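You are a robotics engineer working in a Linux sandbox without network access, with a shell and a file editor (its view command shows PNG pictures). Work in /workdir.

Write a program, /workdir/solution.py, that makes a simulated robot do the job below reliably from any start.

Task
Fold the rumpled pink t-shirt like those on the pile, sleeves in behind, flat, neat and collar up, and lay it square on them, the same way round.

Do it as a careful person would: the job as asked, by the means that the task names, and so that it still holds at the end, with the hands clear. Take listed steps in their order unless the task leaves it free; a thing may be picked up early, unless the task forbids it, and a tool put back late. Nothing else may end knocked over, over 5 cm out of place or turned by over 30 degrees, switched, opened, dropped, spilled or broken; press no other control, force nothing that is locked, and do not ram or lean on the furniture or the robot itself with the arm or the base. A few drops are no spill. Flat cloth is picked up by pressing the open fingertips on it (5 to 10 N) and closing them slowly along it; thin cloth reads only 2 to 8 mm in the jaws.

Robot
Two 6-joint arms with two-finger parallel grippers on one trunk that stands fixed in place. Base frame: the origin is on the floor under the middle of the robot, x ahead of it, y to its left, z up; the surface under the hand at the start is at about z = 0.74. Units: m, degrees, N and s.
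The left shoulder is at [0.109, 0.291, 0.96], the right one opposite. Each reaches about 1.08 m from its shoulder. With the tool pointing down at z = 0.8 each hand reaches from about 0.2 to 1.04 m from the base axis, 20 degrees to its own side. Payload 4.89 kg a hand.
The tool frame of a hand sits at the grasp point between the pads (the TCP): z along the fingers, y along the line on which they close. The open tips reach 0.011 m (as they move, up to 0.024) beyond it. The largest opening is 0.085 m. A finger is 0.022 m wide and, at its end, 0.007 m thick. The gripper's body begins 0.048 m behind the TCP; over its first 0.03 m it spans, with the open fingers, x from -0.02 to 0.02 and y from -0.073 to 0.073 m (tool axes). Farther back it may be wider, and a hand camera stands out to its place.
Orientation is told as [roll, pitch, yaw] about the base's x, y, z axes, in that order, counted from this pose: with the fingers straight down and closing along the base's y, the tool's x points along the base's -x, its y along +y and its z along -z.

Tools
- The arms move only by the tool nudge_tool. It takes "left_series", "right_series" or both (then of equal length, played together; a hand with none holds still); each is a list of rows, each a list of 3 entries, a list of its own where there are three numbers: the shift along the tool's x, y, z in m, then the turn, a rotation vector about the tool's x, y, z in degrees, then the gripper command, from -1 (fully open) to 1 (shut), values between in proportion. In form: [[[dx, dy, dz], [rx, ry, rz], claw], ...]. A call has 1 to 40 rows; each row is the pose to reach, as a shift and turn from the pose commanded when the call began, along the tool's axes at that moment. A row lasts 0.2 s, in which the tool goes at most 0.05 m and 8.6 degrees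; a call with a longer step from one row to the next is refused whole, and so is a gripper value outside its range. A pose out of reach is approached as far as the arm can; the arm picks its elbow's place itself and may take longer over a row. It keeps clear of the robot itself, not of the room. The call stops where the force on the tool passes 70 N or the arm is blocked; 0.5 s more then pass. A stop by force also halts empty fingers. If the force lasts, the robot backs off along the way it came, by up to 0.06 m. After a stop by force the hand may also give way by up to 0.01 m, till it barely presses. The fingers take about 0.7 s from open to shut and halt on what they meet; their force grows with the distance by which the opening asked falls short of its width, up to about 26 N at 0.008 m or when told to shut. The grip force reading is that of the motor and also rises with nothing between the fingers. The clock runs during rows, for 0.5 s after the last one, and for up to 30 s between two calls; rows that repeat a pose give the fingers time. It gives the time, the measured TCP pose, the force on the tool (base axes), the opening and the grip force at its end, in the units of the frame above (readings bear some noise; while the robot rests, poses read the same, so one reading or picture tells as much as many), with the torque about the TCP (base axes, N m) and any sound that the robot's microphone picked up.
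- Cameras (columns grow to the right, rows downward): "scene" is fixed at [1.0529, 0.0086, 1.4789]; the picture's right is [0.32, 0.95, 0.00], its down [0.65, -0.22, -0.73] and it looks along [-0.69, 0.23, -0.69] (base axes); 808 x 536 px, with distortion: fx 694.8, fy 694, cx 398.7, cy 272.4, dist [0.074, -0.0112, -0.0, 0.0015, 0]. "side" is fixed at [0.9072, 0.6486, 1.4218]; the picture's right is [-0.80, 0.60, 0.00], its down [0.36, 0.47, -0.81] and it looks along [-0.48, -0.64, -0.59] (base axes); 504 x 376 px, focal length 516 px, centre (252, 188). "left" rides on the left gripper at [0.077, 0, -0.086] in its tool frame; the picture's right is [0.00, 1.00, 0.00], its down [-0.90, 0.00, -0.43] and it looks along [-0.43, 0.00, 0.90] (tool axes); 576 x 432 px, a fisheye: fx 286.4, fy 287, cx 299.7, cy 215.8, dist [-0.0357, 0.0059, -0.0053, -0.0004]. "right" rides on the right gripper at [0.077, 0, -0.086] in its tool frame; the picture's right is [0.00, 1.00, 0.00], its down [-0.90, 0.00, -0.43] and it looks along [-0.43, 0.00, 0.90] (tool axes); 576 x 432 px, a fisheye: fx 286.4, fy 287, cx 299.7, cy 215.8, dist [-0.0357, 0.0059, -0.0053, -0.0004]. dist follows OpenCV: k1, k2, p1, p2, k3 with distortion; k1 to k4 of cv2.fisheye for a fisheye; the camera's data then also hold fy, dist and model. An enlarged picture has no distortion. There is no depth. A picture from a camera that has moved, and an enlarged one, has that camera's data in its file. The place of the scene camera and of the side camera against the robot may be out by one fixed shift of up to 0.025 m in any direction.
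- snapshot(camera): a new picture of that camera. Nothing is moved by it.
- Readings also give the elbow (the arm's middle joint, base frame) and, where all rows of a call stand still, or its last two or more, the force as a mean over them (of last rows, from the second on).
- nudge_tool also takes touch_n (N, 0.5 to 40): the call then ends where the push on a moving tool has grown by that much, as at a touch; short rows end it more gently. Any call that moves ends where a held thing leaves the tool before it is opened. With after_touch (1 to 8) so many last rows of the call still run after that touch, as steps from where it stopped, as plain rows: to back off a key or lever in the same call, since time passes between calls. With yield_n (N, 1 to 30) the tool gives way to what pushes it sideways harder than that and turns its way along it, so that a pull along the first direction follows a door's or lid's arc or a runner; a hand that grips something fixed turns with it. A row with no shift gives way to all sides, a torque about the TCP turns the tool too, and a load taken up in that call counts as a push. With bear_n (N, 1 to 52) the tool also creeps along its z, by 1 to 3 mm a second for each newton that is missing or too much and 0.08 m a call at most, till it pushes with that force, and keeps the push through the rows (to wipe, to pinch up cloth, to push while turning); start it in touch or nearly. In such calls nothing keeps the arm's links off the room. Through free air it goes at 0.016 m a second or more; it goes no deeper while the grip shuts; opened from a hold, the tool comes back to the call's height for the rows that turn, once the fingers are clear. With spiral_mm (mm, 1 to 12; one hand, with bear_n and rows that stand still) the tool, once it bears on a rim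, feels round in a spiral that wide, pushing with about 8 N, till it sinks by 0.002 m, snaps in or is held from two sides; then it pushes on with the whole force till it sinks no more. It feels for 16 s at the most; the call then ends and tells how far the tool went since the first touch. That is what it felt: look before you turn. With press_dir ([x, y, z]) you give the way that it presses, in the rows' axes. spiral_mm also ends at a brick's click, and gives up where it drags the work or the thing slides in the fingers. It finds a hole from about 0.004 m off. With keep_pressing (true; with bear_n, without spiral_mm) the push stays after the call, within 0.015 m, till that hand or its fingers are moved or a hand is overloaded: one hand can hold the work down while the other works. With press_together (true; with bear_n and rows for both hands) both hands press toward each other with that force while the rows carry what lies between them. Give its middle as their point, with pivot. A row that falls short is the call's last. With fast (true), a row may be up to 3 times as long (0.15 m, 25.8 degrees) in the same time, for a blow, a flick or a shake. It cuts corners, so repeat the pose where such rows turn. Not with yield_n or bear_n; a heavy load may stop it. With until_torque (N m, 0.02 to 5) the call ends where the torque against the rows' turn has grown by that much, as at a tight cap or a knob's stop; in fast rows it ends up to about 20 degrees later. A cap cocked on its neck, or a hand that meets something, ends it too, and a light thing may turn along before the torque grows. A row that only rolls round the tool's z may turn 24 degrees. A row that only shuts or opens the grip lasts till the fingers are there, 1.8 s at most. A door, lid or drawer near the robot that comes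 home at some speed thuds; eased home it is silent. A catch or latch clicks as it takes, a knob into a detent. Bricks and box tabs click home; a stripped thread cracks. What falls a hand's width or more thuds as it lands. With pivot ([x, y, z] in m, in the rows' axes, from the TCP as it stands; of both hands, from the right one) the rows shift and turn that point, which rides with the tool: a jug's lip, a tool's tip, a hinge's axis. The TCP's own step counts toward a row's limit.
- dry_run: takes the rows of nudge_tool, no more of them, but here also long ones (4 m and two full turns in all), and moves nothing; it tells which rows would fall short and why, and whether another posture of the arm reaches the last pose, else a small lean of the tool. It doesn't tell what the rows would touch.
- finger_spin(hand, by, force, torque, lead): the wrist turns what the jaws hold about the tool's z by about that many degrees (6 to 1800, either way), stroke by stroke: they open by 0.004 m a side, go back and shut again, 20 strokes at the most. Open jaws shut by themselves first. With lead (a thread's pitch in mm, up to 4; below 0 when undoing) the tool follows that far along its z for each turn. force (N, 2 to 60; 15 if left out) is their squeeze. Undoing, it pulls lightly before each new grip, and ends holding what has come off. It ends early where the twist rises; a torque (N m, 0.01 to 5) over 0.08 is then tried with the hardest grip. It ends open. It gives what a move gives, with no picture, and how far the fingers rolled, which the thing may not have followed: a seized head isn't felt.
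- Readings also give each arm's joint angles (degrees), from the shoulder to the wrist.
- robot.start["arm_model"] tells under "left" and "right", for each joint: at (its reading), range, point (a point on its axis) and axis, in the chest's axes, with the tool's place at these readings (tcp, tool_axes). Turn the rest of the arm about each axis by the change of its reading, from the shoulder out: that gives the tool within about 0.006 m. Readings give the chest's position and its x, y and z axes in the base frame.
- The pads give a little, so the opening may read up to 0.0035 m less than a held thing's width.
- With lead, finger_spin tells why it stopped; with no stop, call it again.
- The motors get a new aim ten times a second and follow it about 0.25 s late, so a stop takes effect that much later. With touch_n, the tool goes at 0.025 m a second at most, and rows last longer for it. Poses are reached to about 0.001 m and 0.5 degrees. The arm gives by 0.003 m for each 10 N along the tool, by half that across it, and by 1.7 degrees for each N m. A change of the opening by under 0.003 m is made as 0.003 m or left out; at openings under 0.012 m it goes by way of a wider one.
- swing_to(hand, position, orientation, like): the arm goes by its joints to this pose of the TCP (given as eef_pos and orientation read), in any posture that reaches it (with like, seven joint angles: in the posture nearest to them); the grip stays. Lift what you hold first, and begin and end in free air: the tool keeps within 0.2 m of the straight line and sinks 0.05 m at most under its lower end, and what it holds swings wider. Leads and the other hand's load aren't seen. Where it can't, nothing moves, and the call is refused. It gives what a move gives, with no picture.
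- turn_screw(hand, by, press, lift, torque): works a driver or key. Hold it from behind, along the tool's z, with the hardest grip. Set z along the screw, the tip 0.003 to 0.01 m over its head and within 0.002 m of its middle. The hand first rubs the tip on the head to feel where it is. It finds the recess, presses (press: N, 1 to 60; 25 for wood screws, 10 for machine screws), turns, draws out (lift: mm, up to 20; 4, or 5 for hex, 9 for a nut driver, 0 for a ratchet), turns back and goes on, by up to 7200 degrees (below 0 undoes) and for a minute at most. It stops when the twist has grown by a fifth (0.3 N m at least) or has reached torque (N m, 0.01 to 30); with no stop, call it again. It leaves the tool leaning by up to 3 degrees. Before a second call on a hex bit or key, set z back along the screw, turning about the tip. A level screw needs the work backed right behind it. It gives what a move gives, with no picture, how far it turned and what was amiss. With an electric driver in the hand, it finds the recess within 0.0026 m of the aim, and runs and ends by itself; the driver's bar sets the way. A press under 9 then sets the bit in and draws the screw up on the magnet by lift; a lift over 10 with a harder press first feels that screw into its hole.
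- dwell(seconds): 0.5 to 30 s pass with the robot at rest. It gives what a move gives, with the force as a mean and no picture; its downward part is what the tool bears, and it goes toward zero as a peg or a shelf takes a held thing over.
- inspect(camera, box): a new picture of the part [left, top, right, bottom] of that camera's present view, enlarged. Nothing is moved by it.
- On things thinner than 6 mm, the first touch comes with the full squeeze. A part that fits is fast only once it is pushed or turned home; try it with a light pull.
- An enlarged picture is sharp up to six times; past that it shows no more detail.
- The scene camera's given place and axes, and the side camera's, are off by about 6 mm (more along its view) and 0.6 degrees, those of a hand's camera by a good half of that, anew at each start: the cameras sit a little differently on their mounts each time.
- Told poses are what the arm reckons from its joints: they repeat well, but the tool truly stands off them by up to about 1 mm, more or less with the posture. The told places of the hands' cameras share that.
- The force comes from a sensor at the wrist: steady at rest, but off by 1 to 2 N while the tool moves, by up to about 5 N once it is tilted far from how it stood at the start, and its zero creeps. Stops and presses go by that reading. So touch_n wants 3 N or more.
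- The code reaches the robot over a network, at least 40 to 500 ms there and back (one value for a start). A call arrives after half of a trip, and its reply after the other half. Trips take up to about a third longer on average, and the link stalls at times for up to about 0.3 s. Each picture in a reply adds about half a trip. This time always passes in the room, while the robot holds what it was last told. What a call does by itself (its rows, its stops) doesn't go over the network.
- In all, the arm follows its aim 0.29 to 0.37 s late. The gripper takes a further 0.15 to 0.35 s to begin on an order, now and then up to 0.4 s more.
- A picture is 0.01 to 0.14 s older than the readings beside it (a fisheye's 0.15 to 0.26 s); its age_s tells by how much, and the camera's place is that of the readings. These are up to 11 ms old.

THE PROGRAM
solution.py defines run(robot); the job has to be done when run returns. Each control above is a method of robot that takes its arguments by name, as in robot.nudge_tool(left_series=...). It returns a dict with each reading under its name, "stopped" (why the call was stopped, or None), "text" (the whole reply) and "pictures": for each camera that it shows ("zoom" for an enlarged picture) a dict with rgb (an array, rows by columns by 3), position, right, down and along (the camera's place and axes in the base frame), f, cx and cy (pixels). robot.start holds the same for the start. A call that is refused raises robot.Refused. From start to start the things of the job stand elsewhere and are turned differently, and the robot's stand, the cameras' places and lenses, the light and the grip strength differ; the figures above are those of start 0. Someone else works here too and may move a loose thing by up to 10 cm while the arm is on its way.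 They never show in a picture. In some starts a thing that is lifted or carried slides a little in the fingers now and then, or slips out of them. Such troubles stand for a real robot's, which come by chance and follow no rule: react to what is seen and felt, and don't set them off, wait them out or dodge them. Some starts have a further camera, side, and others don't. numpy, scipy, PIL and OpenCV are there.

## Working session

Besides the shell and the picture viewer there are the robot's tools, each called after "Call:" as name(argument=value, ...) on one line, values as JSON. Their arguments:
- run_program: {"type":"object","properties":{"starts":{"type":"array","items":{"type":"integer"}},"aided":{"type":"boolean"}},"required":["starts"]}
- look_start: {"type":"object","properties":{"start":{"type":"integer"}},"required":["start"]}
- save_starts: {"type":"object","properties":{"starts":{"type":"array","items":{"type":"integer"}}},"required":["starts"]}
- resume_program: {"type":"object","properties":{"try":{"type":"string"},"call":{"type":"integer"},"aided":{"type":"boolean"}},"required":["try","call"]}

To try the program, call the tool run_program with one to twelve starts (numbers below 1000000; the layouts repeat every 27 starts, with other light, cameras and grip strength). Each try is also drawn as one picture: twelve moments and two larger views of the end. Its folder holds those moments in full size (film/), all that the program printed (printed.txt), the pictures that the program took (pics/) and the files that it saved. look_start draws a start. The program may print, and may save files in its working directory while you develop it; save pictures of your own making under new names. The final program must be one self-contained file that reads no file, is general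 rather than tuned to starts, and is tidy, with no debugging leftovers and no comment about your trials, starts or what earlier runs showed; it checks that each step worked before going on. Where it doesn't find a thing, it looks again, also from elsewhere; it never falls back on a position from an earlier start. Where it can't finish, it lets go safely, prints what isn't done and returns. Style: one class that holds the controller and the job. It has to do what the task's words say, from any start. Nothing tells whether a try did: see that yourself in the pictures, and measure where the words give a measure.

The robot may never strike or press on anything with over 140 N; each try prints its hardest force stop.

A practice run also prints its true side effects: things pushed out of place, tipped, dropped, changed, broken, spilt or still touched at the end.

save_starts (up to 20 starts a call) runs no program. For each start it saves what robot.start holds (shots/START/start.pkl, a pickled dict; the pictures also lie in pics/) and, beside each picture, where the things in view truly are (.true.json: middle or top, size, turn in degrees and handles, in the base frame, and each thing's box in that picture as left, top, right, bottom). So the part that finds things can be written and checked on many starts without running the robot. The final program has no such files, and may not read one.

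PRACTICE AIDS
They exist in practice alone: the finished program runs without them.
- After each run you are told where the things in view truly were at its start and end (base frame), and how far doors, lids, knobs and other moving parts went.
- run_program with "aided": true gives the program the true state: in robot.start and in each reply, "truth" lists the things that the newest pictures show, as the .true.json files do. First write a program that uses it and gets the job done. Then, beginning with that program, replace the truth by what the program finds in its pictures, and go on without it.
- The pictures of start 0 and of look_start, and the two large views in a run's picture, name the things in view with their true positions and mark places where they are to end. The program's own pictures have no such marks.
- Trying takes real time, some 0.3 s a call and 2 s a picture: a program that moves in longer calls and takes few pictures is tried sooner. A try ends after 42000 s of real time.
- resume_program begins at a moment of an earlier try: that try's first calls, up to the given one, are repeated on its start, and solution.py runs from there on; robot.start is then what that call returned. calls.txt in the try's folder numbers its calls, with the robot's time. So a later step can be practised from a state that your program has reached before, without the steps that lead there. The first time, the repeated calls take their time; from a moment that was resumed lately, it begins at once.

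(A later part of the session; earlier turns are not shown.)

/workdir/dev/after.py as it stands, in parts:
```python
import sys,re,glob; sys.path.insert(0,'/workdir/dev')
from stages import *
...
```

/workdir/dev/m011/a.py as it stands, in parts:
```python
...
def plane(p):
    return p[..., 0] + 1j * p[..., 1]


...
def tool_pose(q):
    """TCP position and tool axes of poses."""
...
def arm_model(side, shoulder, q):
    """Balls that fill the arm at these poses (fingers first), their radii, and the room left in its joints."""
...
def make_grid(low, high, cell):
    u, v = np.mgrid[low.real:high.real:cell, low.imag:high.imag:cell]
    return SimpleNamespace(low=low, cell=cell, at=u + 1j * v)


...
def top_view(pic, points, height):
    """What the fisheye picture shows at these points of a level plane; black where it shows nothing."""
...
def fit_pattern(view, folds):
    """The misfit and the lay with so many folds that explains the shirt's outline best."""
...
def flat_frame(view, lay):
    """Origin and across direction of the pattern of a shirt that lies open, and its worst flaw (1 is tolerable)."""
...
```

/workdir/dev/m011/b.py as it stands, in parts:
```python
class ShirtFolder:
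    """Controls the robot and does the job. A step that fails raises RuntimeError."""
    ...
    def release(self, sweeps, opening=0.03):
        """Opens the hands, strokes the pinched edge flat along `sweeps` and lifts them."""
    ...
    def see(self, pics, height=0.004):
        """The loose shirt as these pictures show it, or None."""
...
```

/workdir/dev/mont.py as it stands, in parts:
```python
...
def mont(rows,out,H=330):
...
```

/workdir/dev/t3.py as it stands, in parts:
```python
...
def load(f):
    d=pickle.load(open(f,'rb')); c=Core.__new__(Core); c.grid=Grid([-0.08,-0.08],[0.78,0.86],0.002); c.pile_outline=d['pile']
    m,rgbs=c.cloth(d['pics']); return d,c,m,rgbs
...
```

View /workdir/pics/a.png

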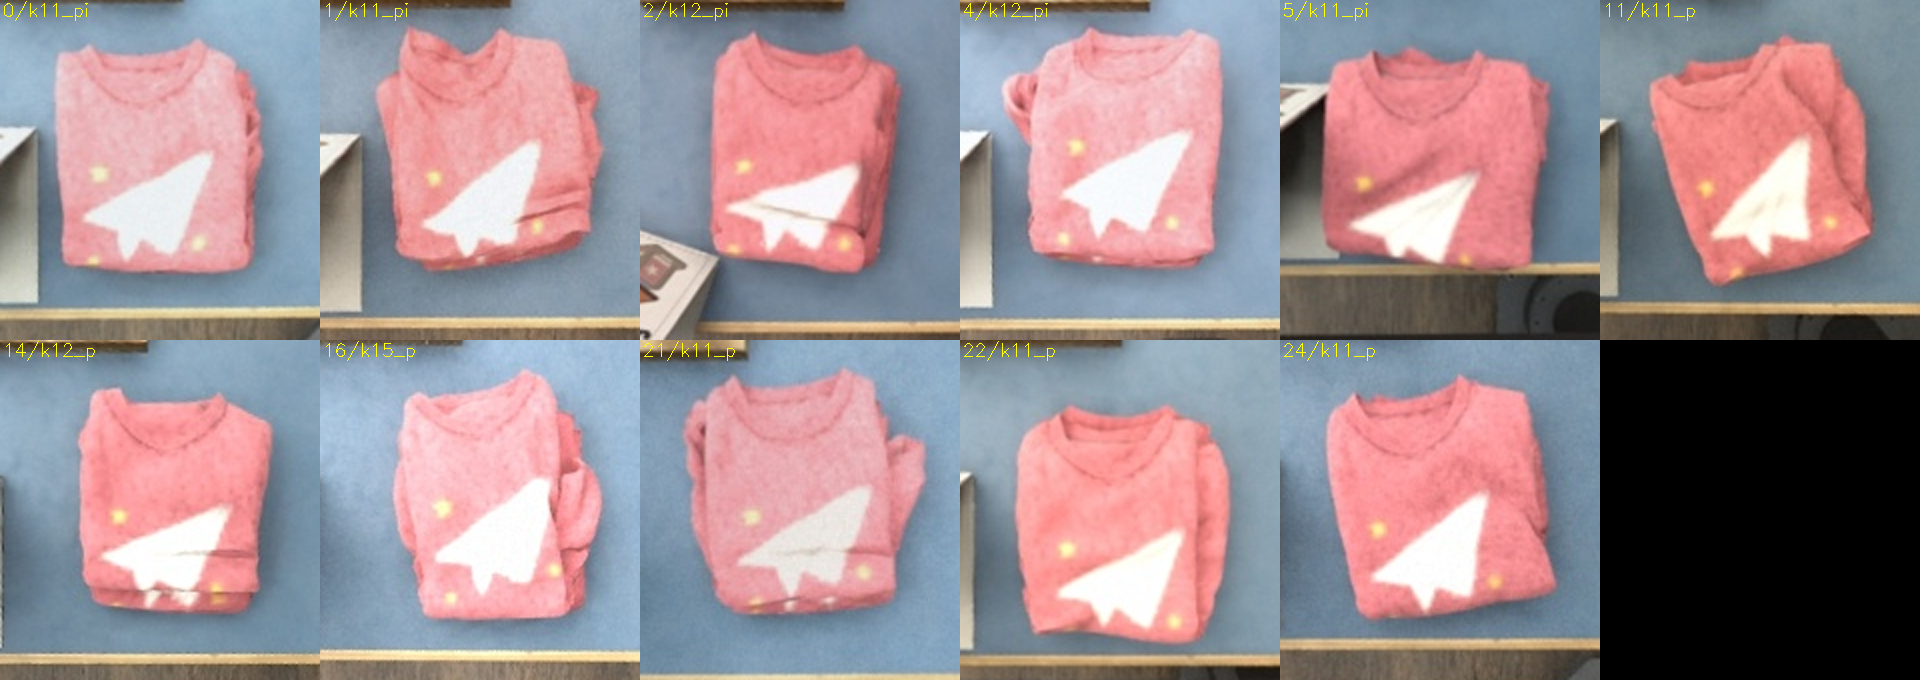

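```bash
cd /workdir; export OMP_NUM_THREADS=1; ls runs/011_start14/pics | tail -8; cat > dev/hang.py <<'E'
import sys,glob,cv2,numpy as np; sys.path.insert(0,'/workdir/dev'); from mont import mont
rows=[]
for d in sys.argv[1:]:
    fs=sorted(glob.glob(d+'/s*put_on*.jpg')+glob.glob(d+'/s*release.jpg'))[-5:]
    row=[]
    for f in fs:
        im=cv2.imread(f); b,g,r=[im[...,i].astype(int) for i in range(3)]
        m=((r-g>50)&(b>0.85*g)&(r>120)).astype('u1'); m=cv2.morphologyEx(m,cv2.MORPH_OPEN,np.ones((7,7)))
        n,l,st,c=cv2.connectedComponentsWithStats(m); k=1+np.argsort(-st[1:,4])[:2]
        k=k[np.argmin(c[k,0])] if f==fs[0] else k[0]
        x,y=int(np.clip(c[k,0],130,im.shape[1]-130)),int(np.clip(c[k,1]-15,120,im.shape[0]-120))
        im=cv2.resize(im[y-120:y+120,x-130:x+130],None,fx=2,fy=2,interpolation=cv2.INTER_CUBIC); cv2.putText(im,f.split('_start')[-1][:14],(2,16),0,.6,(0,255,255)); row.append(im)
    rows.append(row)
mont(rows,'/workdir/pics/a.png',400)
E
python3 dev/hang.py runs/011_start{2,14,24,22}
```

```text
137_scene.json
137_scene.png
139_scene.json
139_scene.png
141_scene.json
141_scene.png
144_left.json
144_left.png
```

View /workdir/pics/a.png

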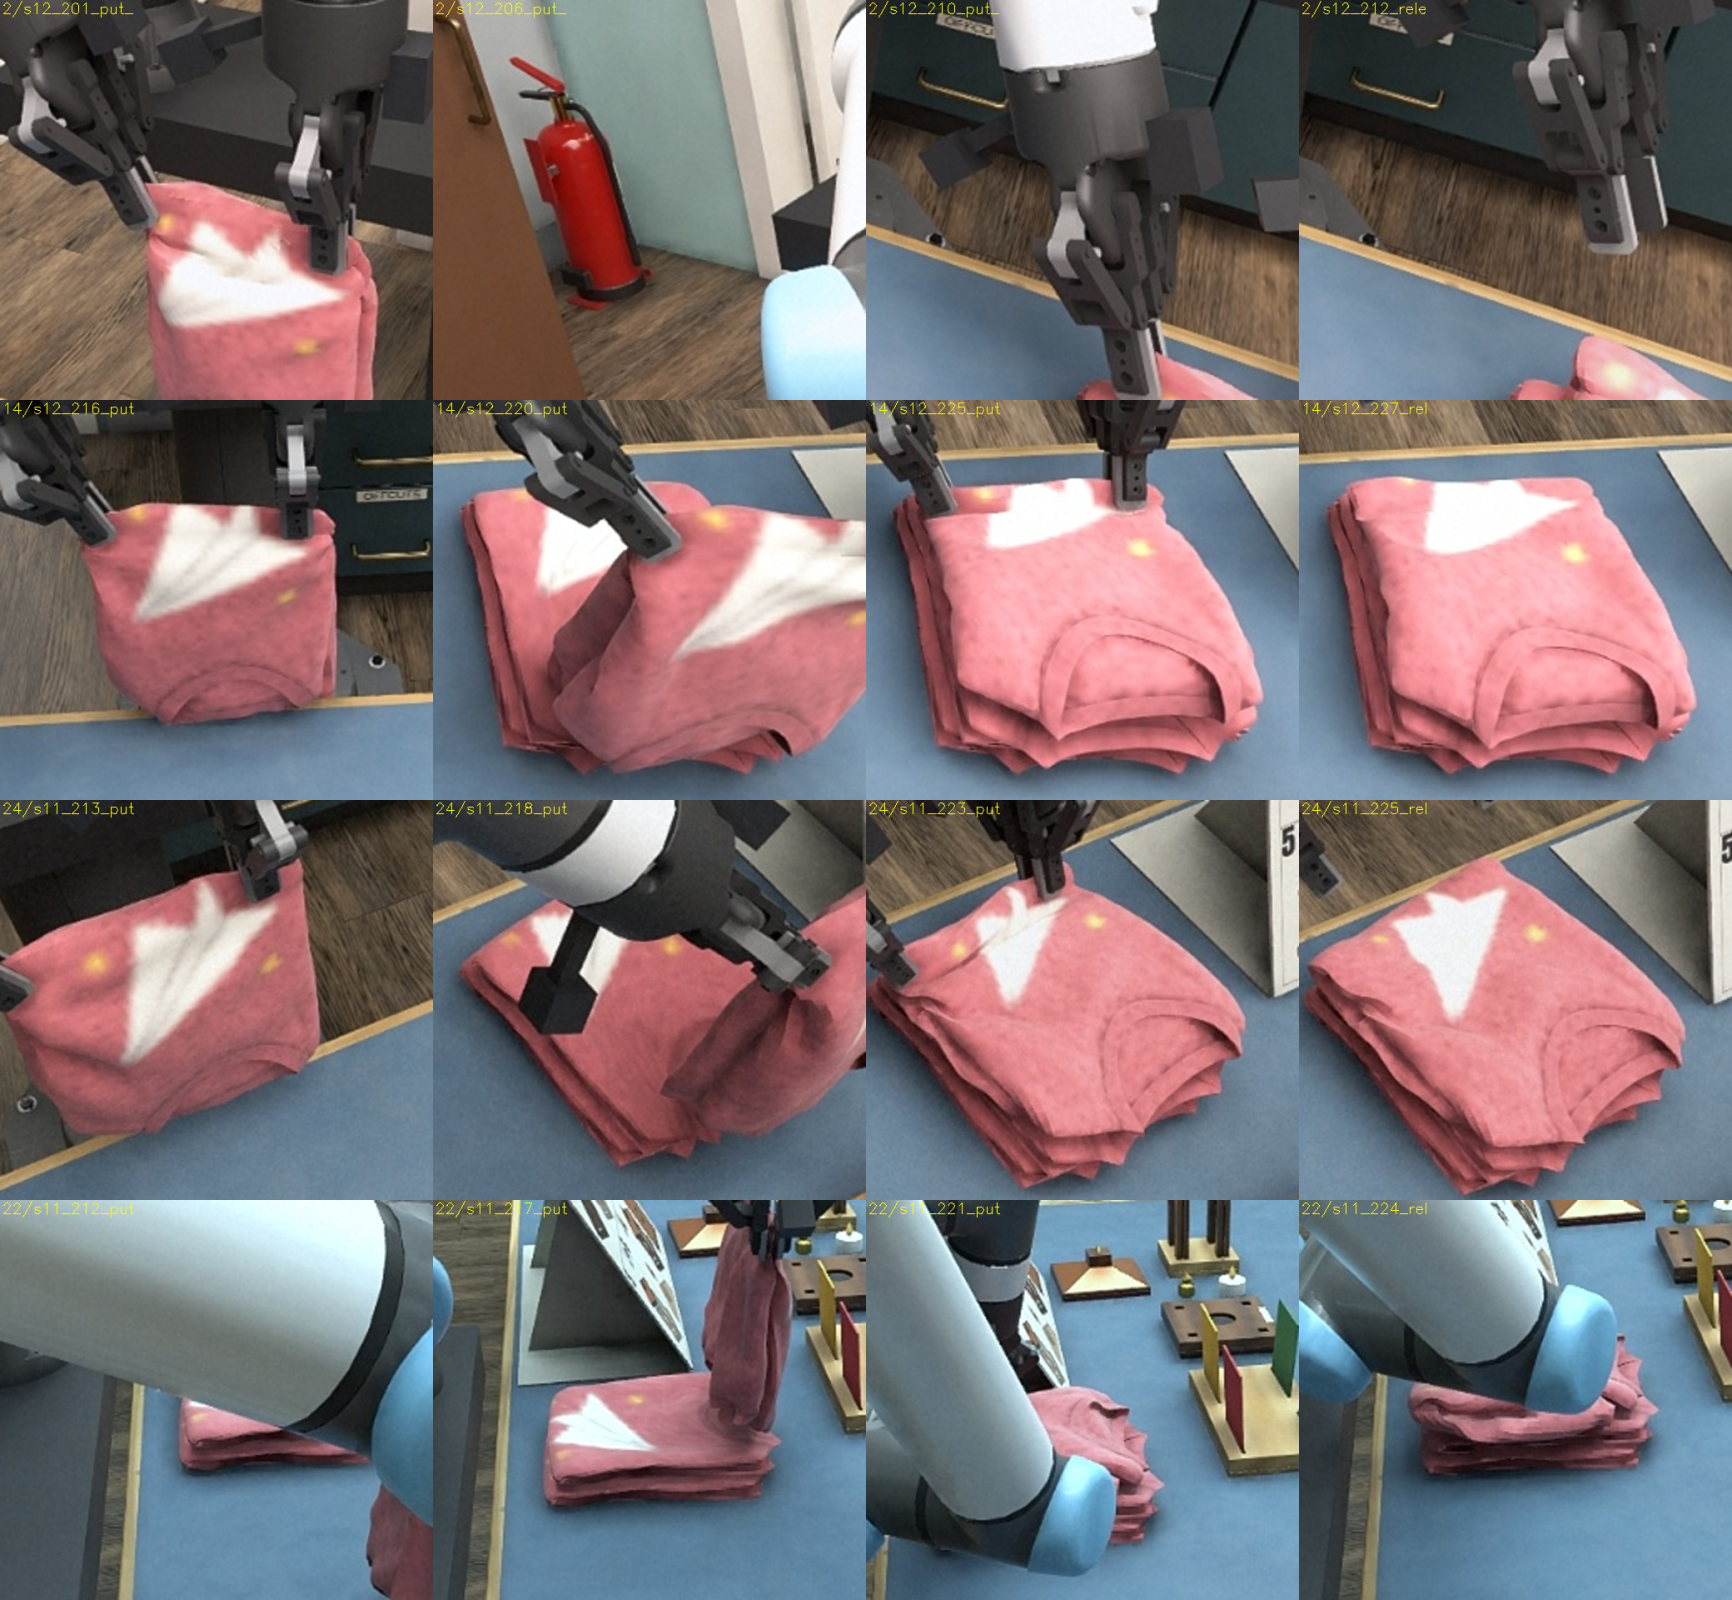

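```bash
cd /workdir; export OMP_NUM_THREADS=1; ls shots/2 shots/2/pics; python3 - <<'E'
import json,glob,pickle,numpy as np
np.set_printoptions(legacy='1.25',suppress=True,linewidth=200)
for f in glob.glob('shots/2/pics/*.true.json'):
    for t in json.load(open(f)):
        if 'leaf' in t['name'] or 'rack' in t['name']: print(f[-22:],t)
for s in range(27):
    T={}
    for f in glob.glob(f'shots/{s}/pics/*.true.json'):
        for t in json.load(open(f)):
            if t['name'].startswith('folded') and t['centre'][2]<0.76: continue
            T[t['name']]=t
    p=T.get('folded pink t-shirt')
    if p: print(s,p['centre'][:2],p.get('turn_deg',p.get('yaw')),[(n[:8],np.round(np.subtract(t['centre'],p['centre'][:2]+[0.74]),3).tolist(),t.get('size'),t.get('turn_deg',t.get('yaw'))) for n,t in T.items() if 'leaf' in n or 'rack' in n])
E
python3 - <<'E'
import sys,pickle,cv2,glob; sys.path.insert(0,'/workdir/dev'); from mont import mont
ims=[pickle.load(open(f'/workdir/runs/011_start2/{k}.pkl','rb'))['pics'][0]['rgb'][...,::-1].copy() for k in ('k09_fold_sides','k10_pile','k11_put_on_pile','k12_pile')]
mont([ims[:2],ims[2:]],'/workdir/pics/a.png',560)
E
```

```text
shots/2:
pics
start.pkl

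shots/2/pics:
000_left.json
000_left.png
000_left.true.json
000_right.json
000_right.png
000_right.true.json
000_scene.json
000_scene.png
000_scene.true.json
000_side.json
000_side.png
000_side.true.jsonTraceback (most recent call last):
  File "<stdin>", line 5, in <module>
TypeError: string indices must be integers, not 'str'
```

View /workdir/pics/a.png

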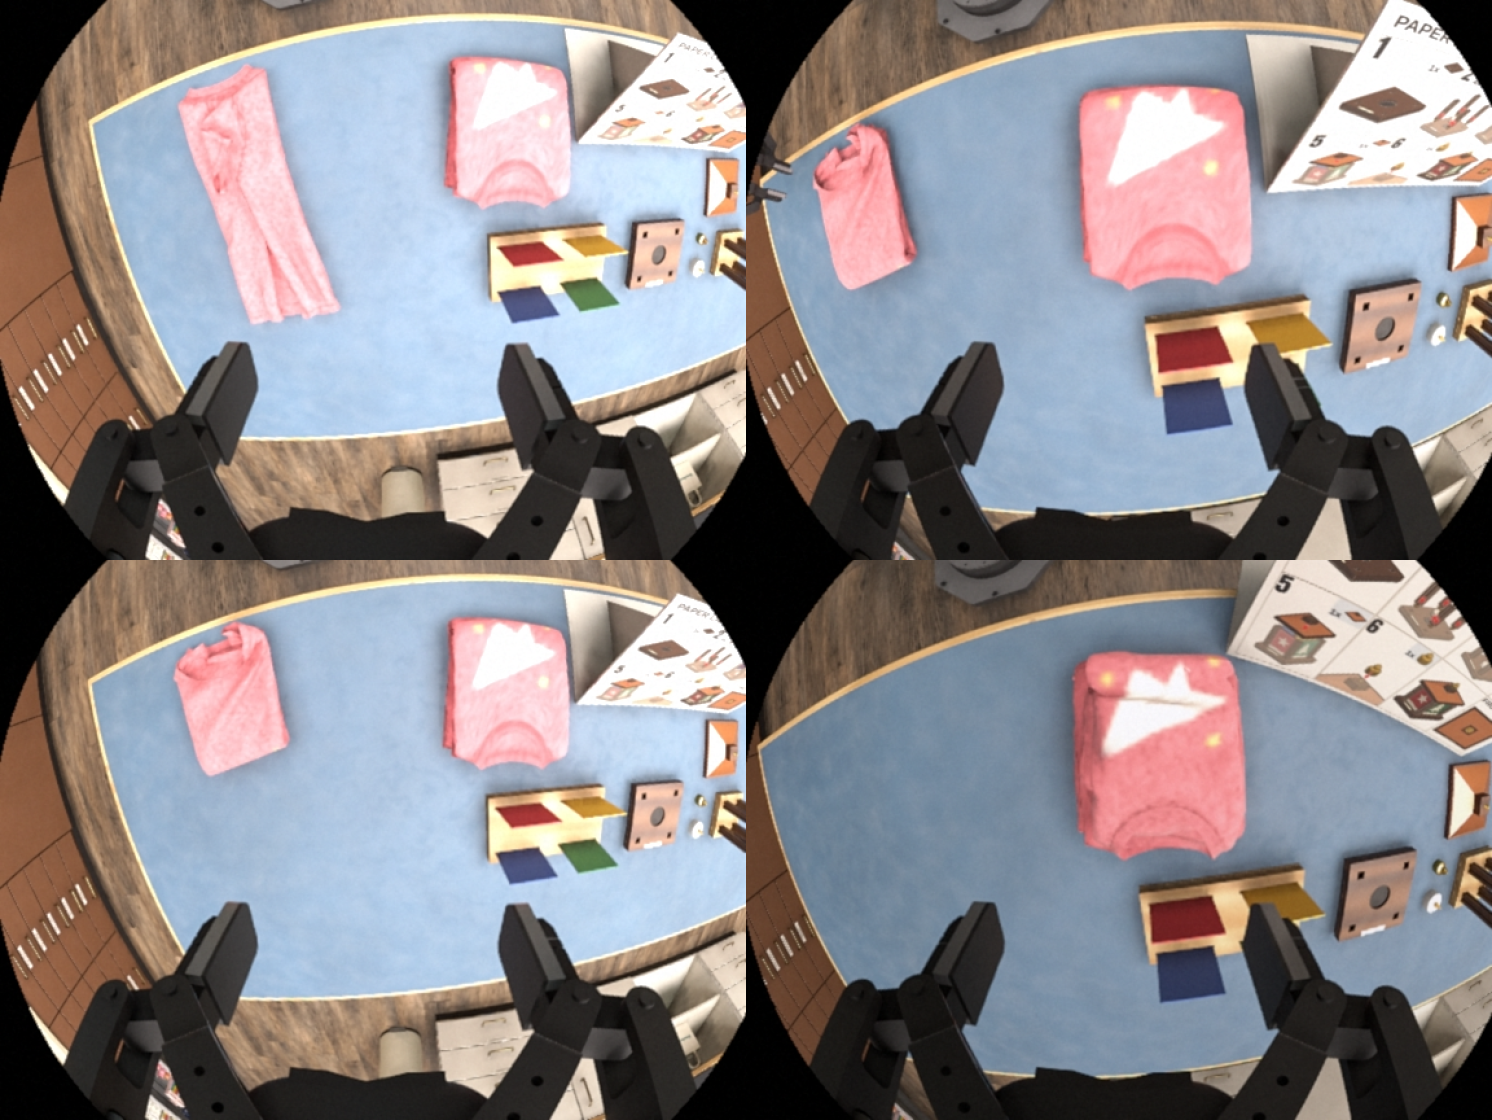

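```bash
cd /workdir; export OMP_NUM_THREADS=1; python3 - <<'E'
import json,glob,pickle,numpy as np
np.set_printoptions(legacy='1.25',suppress=True,linewidth=200)
def things(f):
    j=json.load(open(f)); return j if isinstance(j,list) else [v for v in j.values() if isinstance(v,list)][0]
for f in glob.glob('shots/2/pics/*.true.json'):
    for t in things(f):
        if 'leaf' in t['name']: print(f[-22:],t)
for s in range(27):
    T={}
    for f in glob.glob(f'shots/{s}/pics/*.true.json'):
        for t in things(f):
            if t['name'].startswith('folded') and t['centre'][2]<0.76: continue
            T[t['name']]=t
    p=T.get('folded pink t-shirt')
    if p: print(s,p['centre'][:2],p.get('turn_deg',p.get('yaw_deg')),[(n[:8],np.round(np.subtract(t['centre'],p['centre'][:2]+[0.74]),3).tolist(),t.get('size'),t.get('turn_deg',t.get('yaw_deg'))) for n,t in T.items() if 'leaf' in n or 'rack' in n])
E
grep "^table" runs/011_start2/log.txt; sed -n '/nudge/p' runs/011_start2/calls.txt | tail -8
```

```text
0 [0.6, 0.517] None [('pane rac', [0.24, 0.088, 0.011], [0.216, 0.116, 0.022], None)]
1 [0.668, 0.578] None []
2 [0.725, 0.391] None []
3 [0.459, 0.304] None [('pane rac', [0.231, 0.151, 0.011], [0.216, 0.116, 0.022], None)]
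4 [0.67, 0.176] None []
5 [0.381, 0.322] None [('pane rac', [0.259, 0.083, 0.011], [0.216, 0.116, 0.022], None)]
6 [0.624, 0.359] None [('pane rac', [0.216, 0.096, 0.011], [0.216, 0.116, 0.022], None)]
7 [0.628, 0.336] None [('pane rac', [0.212, 0.169, 0.011], [0.216, 0.116, 0.022], None), ('leaflet', [-0.082, 0.434, 0.133], [0.42, 0.193, 0.265], None)]
8 [0.62, 0.515] None [('pane rac', [0.22, 0.09, 0.011], [0.216, 0.116, 0.022], None), ('leaflet', [-0.074, 0.355, 0.133], [0.42, 0.193, 0.265], None)]
9 [0.477, 0.326] None [('pane rac', [0.213, 0.129, 0.011], [0.216, 0.116, 0.022], None)]
10 [0.728, 0.432] None []
11 [0.405, 0.195] None [('pane rac', [0.235, 0.11, 0.011], [0.216, 0.116, 0.022], None)]
12 [0.615, 0.458] None []
13 [0.665, 0.411] None [('pane rac', [0.225, 0.144, 0.011], [0.216, 0.116, 0.022], None), ('leaflet', [-0.069, 0.409, 0.133], [0.42, 0.193, 0.265], None)]
14 [0.758, 0.369] None [('pane rac', [0.232, 0.136, 0.011], [0.216, 0.116, 0.022], None)]
15 [0.742, 0.463] None []
16 [0.817, 0.256] None []
17 [0.657, 0.19] None [('pane rac', [0.233, 0.165, 0.011], [0.216, 0.116, 0.022], None)]
18 [0.425, 0.221] None [('pane rac', [0.215, 0.084, 0.011], [0.216, 0.116, 0.022], None)]
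19 [0.652, 0.492] None []
20 [0.632, 0.52] None []
21 [0.728, 0.44] None []
22 [0.346, 0.346] None [('pane rac', [0.244, 0.109, 0.011], [0.216, 0.116, 0.022], None)]
23 [0.66, 0.525] None [('pane rac', [0.23, 0.08, 0.011], [0.216, 0.116, 0.022], None)]
24 [0.596, 0.478] None [('pane rac', [0.244, 0.127, 0.011], [0.216, 0.116, 0.022], None)]
25 [0.435, 0.382] None [('pane rac', [0.255, 0.073, 0.011], [0.216, 0.116, 0.022], None)]
26 [0.621, 0.46] None []
table [ 0.536 -0.328  0.74 ] 0.0 heap (0.158+0.285j) pile (0.169+0.714j) span 0.612 near 0.012 mid 0.328
112 196.1 s nudge_tool
113 199.3 s nudge_tool
114 201.8 s nudge_tool
116 206.3 s nudge_tool
118 210.8 s nudge_tool
120 212.6 s nudge_tool
122 214.8 s nudge_tool
123 217.8 s nudge_tool
```

```bash
cd /workdir; export OMP_NUM_THREADS=1; python3 - <<'E'
import json,glob,pickle,numpy as np,sys
sys.path.insert(0,'dev')
from stages import m
np.set_printoptions(legacy='1.25',suppress=True,linewidth=200)
# leaflet truth from every kept record
seen={}
for f in sorted(glob.glob('runs/01[01]_*/k*.pkl'))+sorted(glob.glob('runs/00[89]_*/k*.pkl')):
    try: d=pickle.load(open(f,'rb'))
    except Exception: continue
    if not isinstance(d,dict) or not d.get('truth'): continue
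    s=f.split('/')[1]
    for t in d['truth']:
        if t['name']=='leaflet': seen.setdefault(s,{}).setdefault('l',t)
        if t['name'].startswith('folded') and t['centre'][2]>0.76: seen.setdefault(s,{}).setdefault('p',t)
for s,v in seen.items():
    if len(v)==2: print(s,np.round(np.subtract(v['l']['centre'],v['p']['centre']),3))
print([v['l'] for v in seen.values() if 'l' in v][0])
sh=np.array([0.06-0.536,0.42+0.328,0.22])
for q in ([0.303,0.764,0.245,86,0,0,0],[0.2,0.772,0.14,86,0,-18,0],[0.14,0.777,0.08,86,0,-28,0],[0.110,0.779,0.049,86,1,-35,0],[0.066,0.782,0.117,86,0,-35,0.03]):
    b,r,j=m.arm_model(1,sh,np.array(q,float))
    print(q); print(np.round(b[[13,14,16,17,20,21,24,27]],3).tolist())
E
```

```text
011_start2 [-0.136  0.319  0.102]
011_start5 [-0.035  0.348  0.102]
{'name': 'leaflet', 'centre': [0.589, 0.71, 0.873], 'size': [0.42, 0.193, 0.265], 'yaw': 71.0, 'tilt': 0, 'foot_top_z': [0.74, 1.005]}
[0.303, 0.764, 0.245, 86, 0, 0, 0]
[[0.303, 0.764, 0.551], [0.254, 0.754, 0.511], [0.166, 0.737, 0.511], [0.196, 0.789, 0.511], [0.173, 0.906, 0.511], [0.129, 0.867, 0.515], [-0.013, 0.839, 0.527], [-0.154, 0.811, 0.538]]
[0.2, 0.772, 0.14, 86, 0, -18, 0]
[[0.106, 0.779, 0.433], [0.072, 0.765, 0.381], [-0.011, 0.741, 0.354], [0.014, 0.795, 0.366], [-0.019, 0.909, 0.366], [-0.049, 0.869, 0.397], [-0.159, 0.838, 0.487], [-0.269, 0.807, 0.576]]
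[0.14, 0.777, 0.08, 86, 0, -28, 0]
[[-0.003, 0.787, 0.353], [-0.027, 0.77, 0.296], [-0.103, 0.742, 0.257], [-0.085, 0.797, 0.275], [-0.126, 0.909, 0.275], [-0.141, 0.871, 0.318], [-0.213, 0.845, 0.441], [-0.285, 0.818, 0.564]]
[0.11, 0.779, 0.049, 86, 1, -35, 0]
[[-0.065, 0.786, 0.304], [-0.081, 0.769, 0.244], [-0.151, 0.739, 0.196], [-0.138, 0.794, 0.217], [-0.184, 0.903, 0.217], [-0.187, 0.87, 0.266], [-0.228, 0.852, 0.404], [-0.269, 0.835, 0.542]]
[0.066, 0.782, 0.117, 86, 0, -35, 0.03]
[[-0.109, 0.794, 0.38], [-0.124, 0.774, 0.321], [-0.193, 0.739, 0.275], [-0.183, 0.795, 0.296], [-0.236, 0.901, 0.296], [-0.245, 0.863, 0.34], [-0.31, 0.831, 0.466], [-0.374, 0.799, 0.591]]
```

```bash
cd /workdir; export OMP_NUM_THREADS=1; python3 - <<'E'
import json,glob,pickle,numpy as np,sys,cv2
sys.path.insert(0,'dev')
from stages import m,mont
pic=pickle.load(open('runs/011_start2/k10_pile.pkl','rb'))['pics'][0]
ims=[]
for h in (0.0,0.265):
    g=m.make_grid(-0.1+0.55j,0.4+1.1j,0.001); im=m.top_view(pic,g.at,h).copy()
    for u in np.arange(-0.1,0.4,0.05): cv2.line(im,(0,int((u+.1)*1000)),(549,int((u+.1)*1000)),(0,255,0),1)
    for v in np.arange(0.55,1.1,0.05): cv2.line(im,(int((v-.55)*1000),0),(int((v-.55)*1000),499),(0,255,0),1)
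    ims.append(im[...,::-1].copy())
mont([ims,[cv2.imread('runs/011_start2/s12_206_put_on_pile.jpg'),cv2.imread('runs/011_start22/s11_221_put_on_pile.jpg')]],'pics/a.png',500)
print(pic['position'])
E
cat dev/fake3.py
```

```text
[0.135  0.6895 0.421 ]
"""Kinematic stand-in with drawn pictures and scripted shirt states."""
import sys,os,json,glob,copy,pickle,time,importlib.util,numpy as np,cv2
from scipy.spatial.transform import Rotation as Ro
sp=importlib.util.spec_from_file_location('sol','/workdir/solution.py'); m=importlib.util.module_from_spec(sp); sp.loader.exec_module(m)
DOWN=m.DOWN
KNOWN={0:.44-.184j,1:.496-.128j,13:.492-.228j,14:.592-.276j,16:.258-.086j,2:.536-.328j,22:.192-.324j,25:.296-.324j,3:.281-.326j,4:.492-.524j,6:.436-.328j,9:.288-.324j}
RING=m.whole(m.HEM,m.ARMPIT,m.CUFF,m.TIP,m.SHOULDER,m.COLLAR,m.NECK)
def rect(c,ax,l,w): return c+ax*np.array([l+1j*w,l-1j*w,-l-1j*w,-l+1j*w])/2
class Fake:
    class Refused(Exception): pass
    def __init__(s,n):
        s.start=pickle.load(open(f'/workdir/shots/{n}/start.pkl','rb')); s.st=copy.deepcopy(s.start); s.st['pictures']={}
        for f in glob.glob(f'/workdir/shots/{n}/pics/*.true.json'):
            for t in json.load(open(f))['things']:
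                if t['name']=='folded pink t-shirt' and t['centre'][2]>0.76: s.pc,s.pa=complex(*t['centre'][:2]),m.along(t['yaw']+90)
                if t['name']=='pink t-shirt': s.heap=complex(*t['centre'][:2])
        s.turn=m.along(-45) if n==16 else 1
        s.o=KNOWN.get(n, s.pc-(.175+.70j))
        s.shirt=[rect(s.heap,m.along(20),.2,.1),rect(s.heap,m.along(70),.16,.09)]; s.white=None
        s.yaw={h:s.st[h+'_orientation'][2] for h in m.NAMES}; s.cpu=0
        r,c=np.mgrid[:432,:576]; P=s.start['pictures']['left']; z=(c-P['cx'])/P['f']+1j*(r-P['cy'])/P['fy']
        t=np.linspace(0,1.4,200); a=np.interp(abs(z),t*np.polyval([*P['dist'][::-1],1],t*t),t); z=z/np.maximum(abs(z),1e-9)*np.sin(a)
        s.rays=np.stack([z.real,z.imag,np.cos(a)],-1); s.P=P
    def R(s,h): return Ro.from_euler('xyz',s.st[h+'_orientation'],degrees=True).as_matrix()@DOWN
    def nudge_tool(s,left_series=None,right_series=None,fast=False,touch_n=None):
        s.st['stopped']=None; s.st['text']=''
        if left_series and right_series: assert len(left_series)==len(right_series)
        for k,(h,rows) in enumerate((('left',left_series),('right',right_series))):
            if not rows: continue
            assert len(rows)<=40
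            json.dumps(rows)
            p=np.zeros(3); r=Ro.identity(); R=s.R(h); p0=np.array(s.st[h+'_eef_pos'])
            for d,rv,c in rows:
                q=Ro.from_rotvec(rv,degrees=True)
                assert np.linalg.norm(np.array(d)-p)<=(0.15 if fast else 0.05),(d,p)
                assert np.degrees((r.inv()*q).magnitude())<=(25.8 if fast else 8.6)
                p=np.array(d); r=q
                s.yaw[h]+=m.wrap(Ro.from_matrix(R@r.as_matrix()@DOWN).as_euler('ZXY',degrees=True)[0]-s.yaw[h])
            e=p0+R@p
            if touch_n:
                s.st['stopped']='changed by'
                if e[2]<p0[2]-.02: e[2]=.7625+(.042 if abs(m.plane(e)-s.pc)<.1 else 0)
            s.st[h+'_eef_pos']=e.tolist()
            s.st[h+'_orientation']=Ro.from_matrix(R@r.as_matrix()@DOWN).as_euler('xyz',degrees=True).tolist()
            s.st[h+'_grip_width']=max(0.003,(1-c)/2*0.085); n=len(rows)
            hd=m.bearing(m.plane(e)-.06-.42j*m.SIDE[k]); s.st[h+'_joint angles']=[-hd*m.SIDE[k],0,0,0,0,0,(s.yaw[h]-hd)*m.SIDE[k]]
        s.st['clock']+=0.2*n+0.8
        return copy.deepcopy(s.st)
    def snapshot(s,camera):
        if camera=='scene': return dict(s.st,pictures={camera:s.start['pictures'][camera]})
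        R=s.R(camera); A=np.array([R@[0,1,0],R@[-.9036,0,-.4284],R@[-.4284,0,.9036]]); pos=s.st[camera+'_eef_pos']+R@m.CAMERA
        d=s.rays@A; g=m.make_grid(-.3-1.2j,1.6+1.4j,.002) if not hasattr(s,'g') else s.g; s.g=g
        rgb=np.full((432,576,3),(120,100,70),'u1')
        for polys,z,col in (([s.o+s.turn*np.array([0,.8,.8+1.4j,1.4j])],.74,(130,165,210)),(s.shirt,.744,(245,150,165)),(s.white or [],.744,(240,240,245)),
                            ([rect(s.pc,s.pa,.229,.189)],.772,(245,150,165)),([rect(s.pc-.06*s.pa,s.pa,.08,.07)],.772,(240,240,245))):
            hit=m.plane(pos+d*((z-pos[2])/np.minimum(d[...,2:],-.01)))
            for p in polys: rgb[m.lookup(g,m.fill(g,p),hit)]=col
        return dict(s.st,pictures={camera:dict(s.P,rgb=rgb,position=pos,right=A[0],down=A[1],along=A[2])})
def test(n):
    f=Fake(n); S=m.ShirtFolder(f); W=lambda z:m.plane(S.origin)+z*m.plane(S.axes[:,0])
    def wrapf(name,before=None,after=None):
        g=getattr(S,name)
        def w(*a,**k):
            if before: before(*a,**k)
            r=g(*a,**k)
            if after: after(r,*a,**k)
            return r
        setattr(S,name,w)
    def string(hand):
        way=1j*S.forward*m.SIDE[hand]; f.shirt=[W(rect(S.centre-.02+.02*way,way,.36,.07))]
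    wrapf('string_out',string)
    st=dict(k=0,up=True)
    def spread(ends,twists,gap,length,finish,draw,across=1j,**k):
        st['k']+=1; f.white=None; dense=m.resample(RING,200)
        if st['k']==1:
            lay=np.array([[S.near+.05,S.mid,0.75,2.4,0.0]]); z=m.laid(lay,dense)[0]; z+=S.near+.03-z.real.min(); f.shirt=[W(m.hull(z))]
            P=m.PATTERN; pts=P.grid.at[P.off_cloth==0]; z=m.laid(lay,pts)[0]; z+=S.near+.03-z.real.min()
            mask=np.zeros(S.grid.at.shape,bool); i=((z-S.grid.low)/.002); mask[i.real.astype(int),i.imag.astype(int).clip(0,460)]=1
            f.shirt=[W(m.outline(S.grid,m.solid(m.grown(mask,1),2)))]
        elif draw==-1 and length<.39:
            z=dense.real+1j*np.minimum(dense.imag,.36); T=lambda z:W(finish+(z-.35j)*1j); f.shirt=[T(z)]; f.white=[T(rect(.24j,1,.08,.05))] if st['up'] else None
        else:
            T=lambda z:W(finish+(z-.018j)*1j*draw); f.shirt=[T(RING)]; st['T']=T; st['ring']=RING.copy()
            if draw!=1: st['up']=not st['up']
            f.white=[T(rect(.24j,1,.08,.05))] if st['up'] and draw==1 else None
    wrapf('spread',after=spread)
    def fold(r,arcs,floor):
        st['f']=st.get('f',0)+1; z=m.resample(st['ring'],300)
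        z={1:np.maximum(z.real,-.093)+1j*z.imag,2:np.minimum(z.real,.093)+1j*z.imag,3:z.real+1j*np.maximum(z.imag,.202)}[st['f']]
        st['ring']=z; f.shirt=[st['T'](z)]
    wrapf('fold_over',after=fold)
    wrapf('check_pile',lambda p:setattr(f,'shirt',[]))
    t=time.process_time(); S.run(); print(n,'clock %.0f cpu %.0f'%(f.st['clock'],time.process_time()-t),flush=True)
if __name__=='__main__':
    for n in sys.argv[1:]:
        d='/tmp/fake/'+n; os.system(f'rm -rf {d}; mkdir -p {d}'); os.chdir(d)
        try: test(int(n))
        except Exception:
            import traceback; print(n,traceback.format_exc()[-900:])
```

View /workdir/pics/a.png

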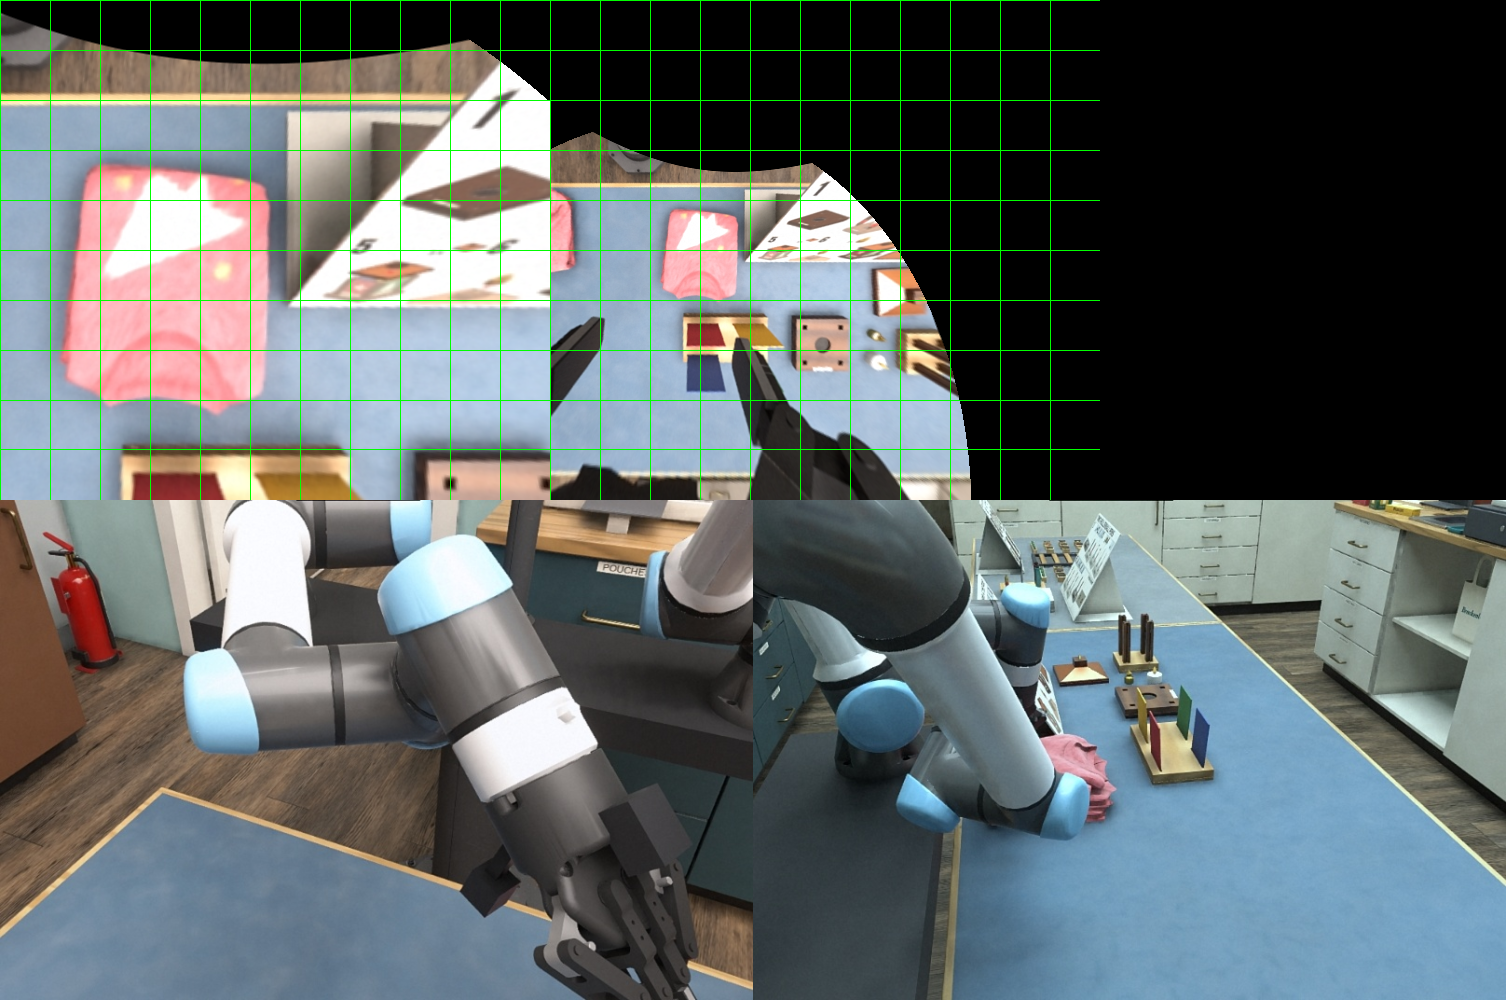

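```bash
cd /workdir; export OMP_NUM_THREADS=1; cat > dev/proj.py <<'E'
import sys,json,glob,re,pickle,numpy as np,cv2
sys.path.insert(0,'/workdir/dev')
from stages import m,mont
def overlay(run,t,hand,pts,R=110):
    L=[l for l in open(run+'/log.txt') if re.search(r't=%d\.\d '%t,l)][0]
    q=np.array([float(x) for x in L.split('|')[1+hand].split()[:6]]+[0.004])
    d=pickle.load(open(sorted(glob.glob(run+'/k*.pkl'))[-1],'rb'))
    cam=json.load(open(sorted(glob.glob(run+'/pics/*scene.json'))[-1]))
    im=cv2.imread(glob.glob(run+'/s*_%03d_*.jpg'%t)[0])
    p,A=m.tool_pose(q)
    def px(x):
        w=d['origin']+d['axes']@(p+A@x)-cam['position']; z=np.array([w@cam['right'],w@cam['down']])/(w@cam['along']); r=z@z
        z=z*(1+cam['dist'][0]*r+cam['dist'][1]*r*r); return np.array([cam['cx']+cam['f']*z[0],cam['cy']+cam['fy']*z[1]])
    c=px(np.array([0,0,-.07])); K=800/(2*R)
    im=cv2.warpAffine(im,np.array([[K,0,400-K*c[0]],[0,K,400-K*c[1]]]),(800,800),flags=cv2.INTER_CUBIC)
    im=(255*(im/255.)**0.6).astype('u1')
    for a,b,col in pts: cv2.line(im,tuple((400+K*(px(np.array(a))-c)).astype(int).tolist()),tuple((400+K*(px(np.array(b))-c)).astype(int).tolist()),col,1)
    return im
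P=[((0,0,.024),(0,0,-.2),(0,255,0)),((0,0,-.086),(.077,0,-.086),(0,255,255))]+[((0,0,z),(-.08,0,z),(0,0,255)) for z in (-.06,-.09,-.12)]+[((x,0,-.06),(x,0,-.12),(255,0,0)) for x in (-.04,-.06,-.08)]
mont([[overlay('runs/011_start2',201,0,P,170),overlay('runs/011_start2',206,1,P,200),overlay('runs/011_start14',216,0,P,170)]],'/workdir/pics/a.png',660)
E
python3 dev/proj.py; python3 - <<'E'
import sys,glob,pickle,os,numpy as np; sys.path.insert(0,'/workdir/dev')
from stages import m
from types import SimpleNamespace as N
m.note=lambda *a:0; m.ShirtFolder.debug_view=lambda *a:0
for s in (0,1,2,3,4,5,11,14,16,21,22,24):
    d=f'/workdir/runs/011_start{s}'; fs=sorted(glob.glob(d+'/k*.pkl')); i=[k for k,f in enumerate(fs) if 'fold_sides' in f][0]
    K=[pickle.load(open(f,'rb')) for f in fs[i-1:i+2]]
    S=m.ShirtFolder(N(start=None)); S.pile=K[0]['pile']; S.span=S.pile.imag.min()
    v=S.see(K[0]['pics']); o,a,f=m.flat_frame(v,m.fit_pattern(v,0)[1]); ring=(v.ring-o)/a; hem=ring[abs(ring.imag-.03)<.005].real
    T=[(m.plane(k['keys'])-o)/a for k in K]
    r=lambda z:'(%4.0f,%4.0f)'%(1000*z.real,1000*z.imag)
    print('%2d'%s,'neck',r(T[0][4]),'edges %.3f %.3f'%(hem.min(),hem.max()),'R',r(T[0][1]),r(T[1][1]),'L',r(T[0][0]),r(T[-1][0]),'tips R',r(T[0][2]),r(T[1][2]),'L',r(T[0][3]),r(T[-1][3]))
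E
```

```text
 0 neck (   1, 416) edges -0.160 0.151 R (-137,   3) ( -47,  -6) L ( 145,  -2) (  26,  -5) tips R (-222, 331) (  40, 309) L ( 236, 325) ( -33, 293)
 1 neck (  11, 416) edges -0.164 0.161 R (-148,  52) ( -41,  39) L ( 154,  30) (  19,  18) tips R (-236, 340) (  25, 301) L ( 219, 283) ( -34, 273)
 2 neck (   3, 412) edges -0.161 0.161 R (-141,  -4) ( -22,  -2) L ( 156, -20) (  26,  -8) tips R (-127, 317) ( -30, 334) L ( 170, 302) (  -9, 313)
 3 neck (  -4, 417) edges -0.161 0.157 R (-145,   5) ( -39,  -1) L ( 146,   2) ( 144,   1) tips R (-183, 291) (   2, 284) L ( 233, 318) ( 232, 319)
 4 neck (  -4, 422) edges -0.156 0.159 R (-137,   3) ( -70,  12) L ( 145,  -9) (  20,   5) tips R (-131, 333) (  -5, 348) L ( 192, 301) ( -30, 309)
 5 neck (   4, 422) edges -0.161 0.160 R (-145,  42) ( -40,  33) L ( 151,  33) (  35,  15) tips R (-211, 318) (  22, 310) L ( 205, 331) ( -43, 311)
11 neck (   7, 409) edges -0.167 0.158 R (-157,   9) ( -21,   2) L ( 152, -10) (  48, -18) tips R (-150, 323) ( -12, 316) L ( 204, 284) ( -36, 270)
14 neck (  12, 424) edges -0.157 0.157 R (-146,   6) ( -31,  12) L ( 156,  -2) (  36,  -2) tips R (-197, 328) (  10, 312) L ( 200, 301) ( -21, 302)
16 neck (  15, 415) edges -0.148 0.160 R (-124,  42) ( -59,  50) L ( 150,  39) (  29,  30) tips R (-149, 363) (  29, 344) L ( 166, 258) (  -8, 281)
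21 neck (  -0, 417) edges -0.158 0.154 R (-126,  63) ( -47,  64) L ( 155,  23) (  61,  21) tips R (-158, 359) (  48, 333) L ( 241, 329) ( -36, 293)
22 neck (  -1, 414) edges -0.158 0.164 R (-141,  33) ( -60,  26) L ( 141,  11) (  43,   8) tips R (-158, 351) (  43, 346) L ( 224, 307) ( -35, 291)
24 neck (   2, 419) edges -0.167 0.155 R (-144,   9) ( -24,   6) L ( 157,  -3) (  36, -14) tips R (-216, 345) (  20, 319) L ( 244, 333) ( -26, 290)
```

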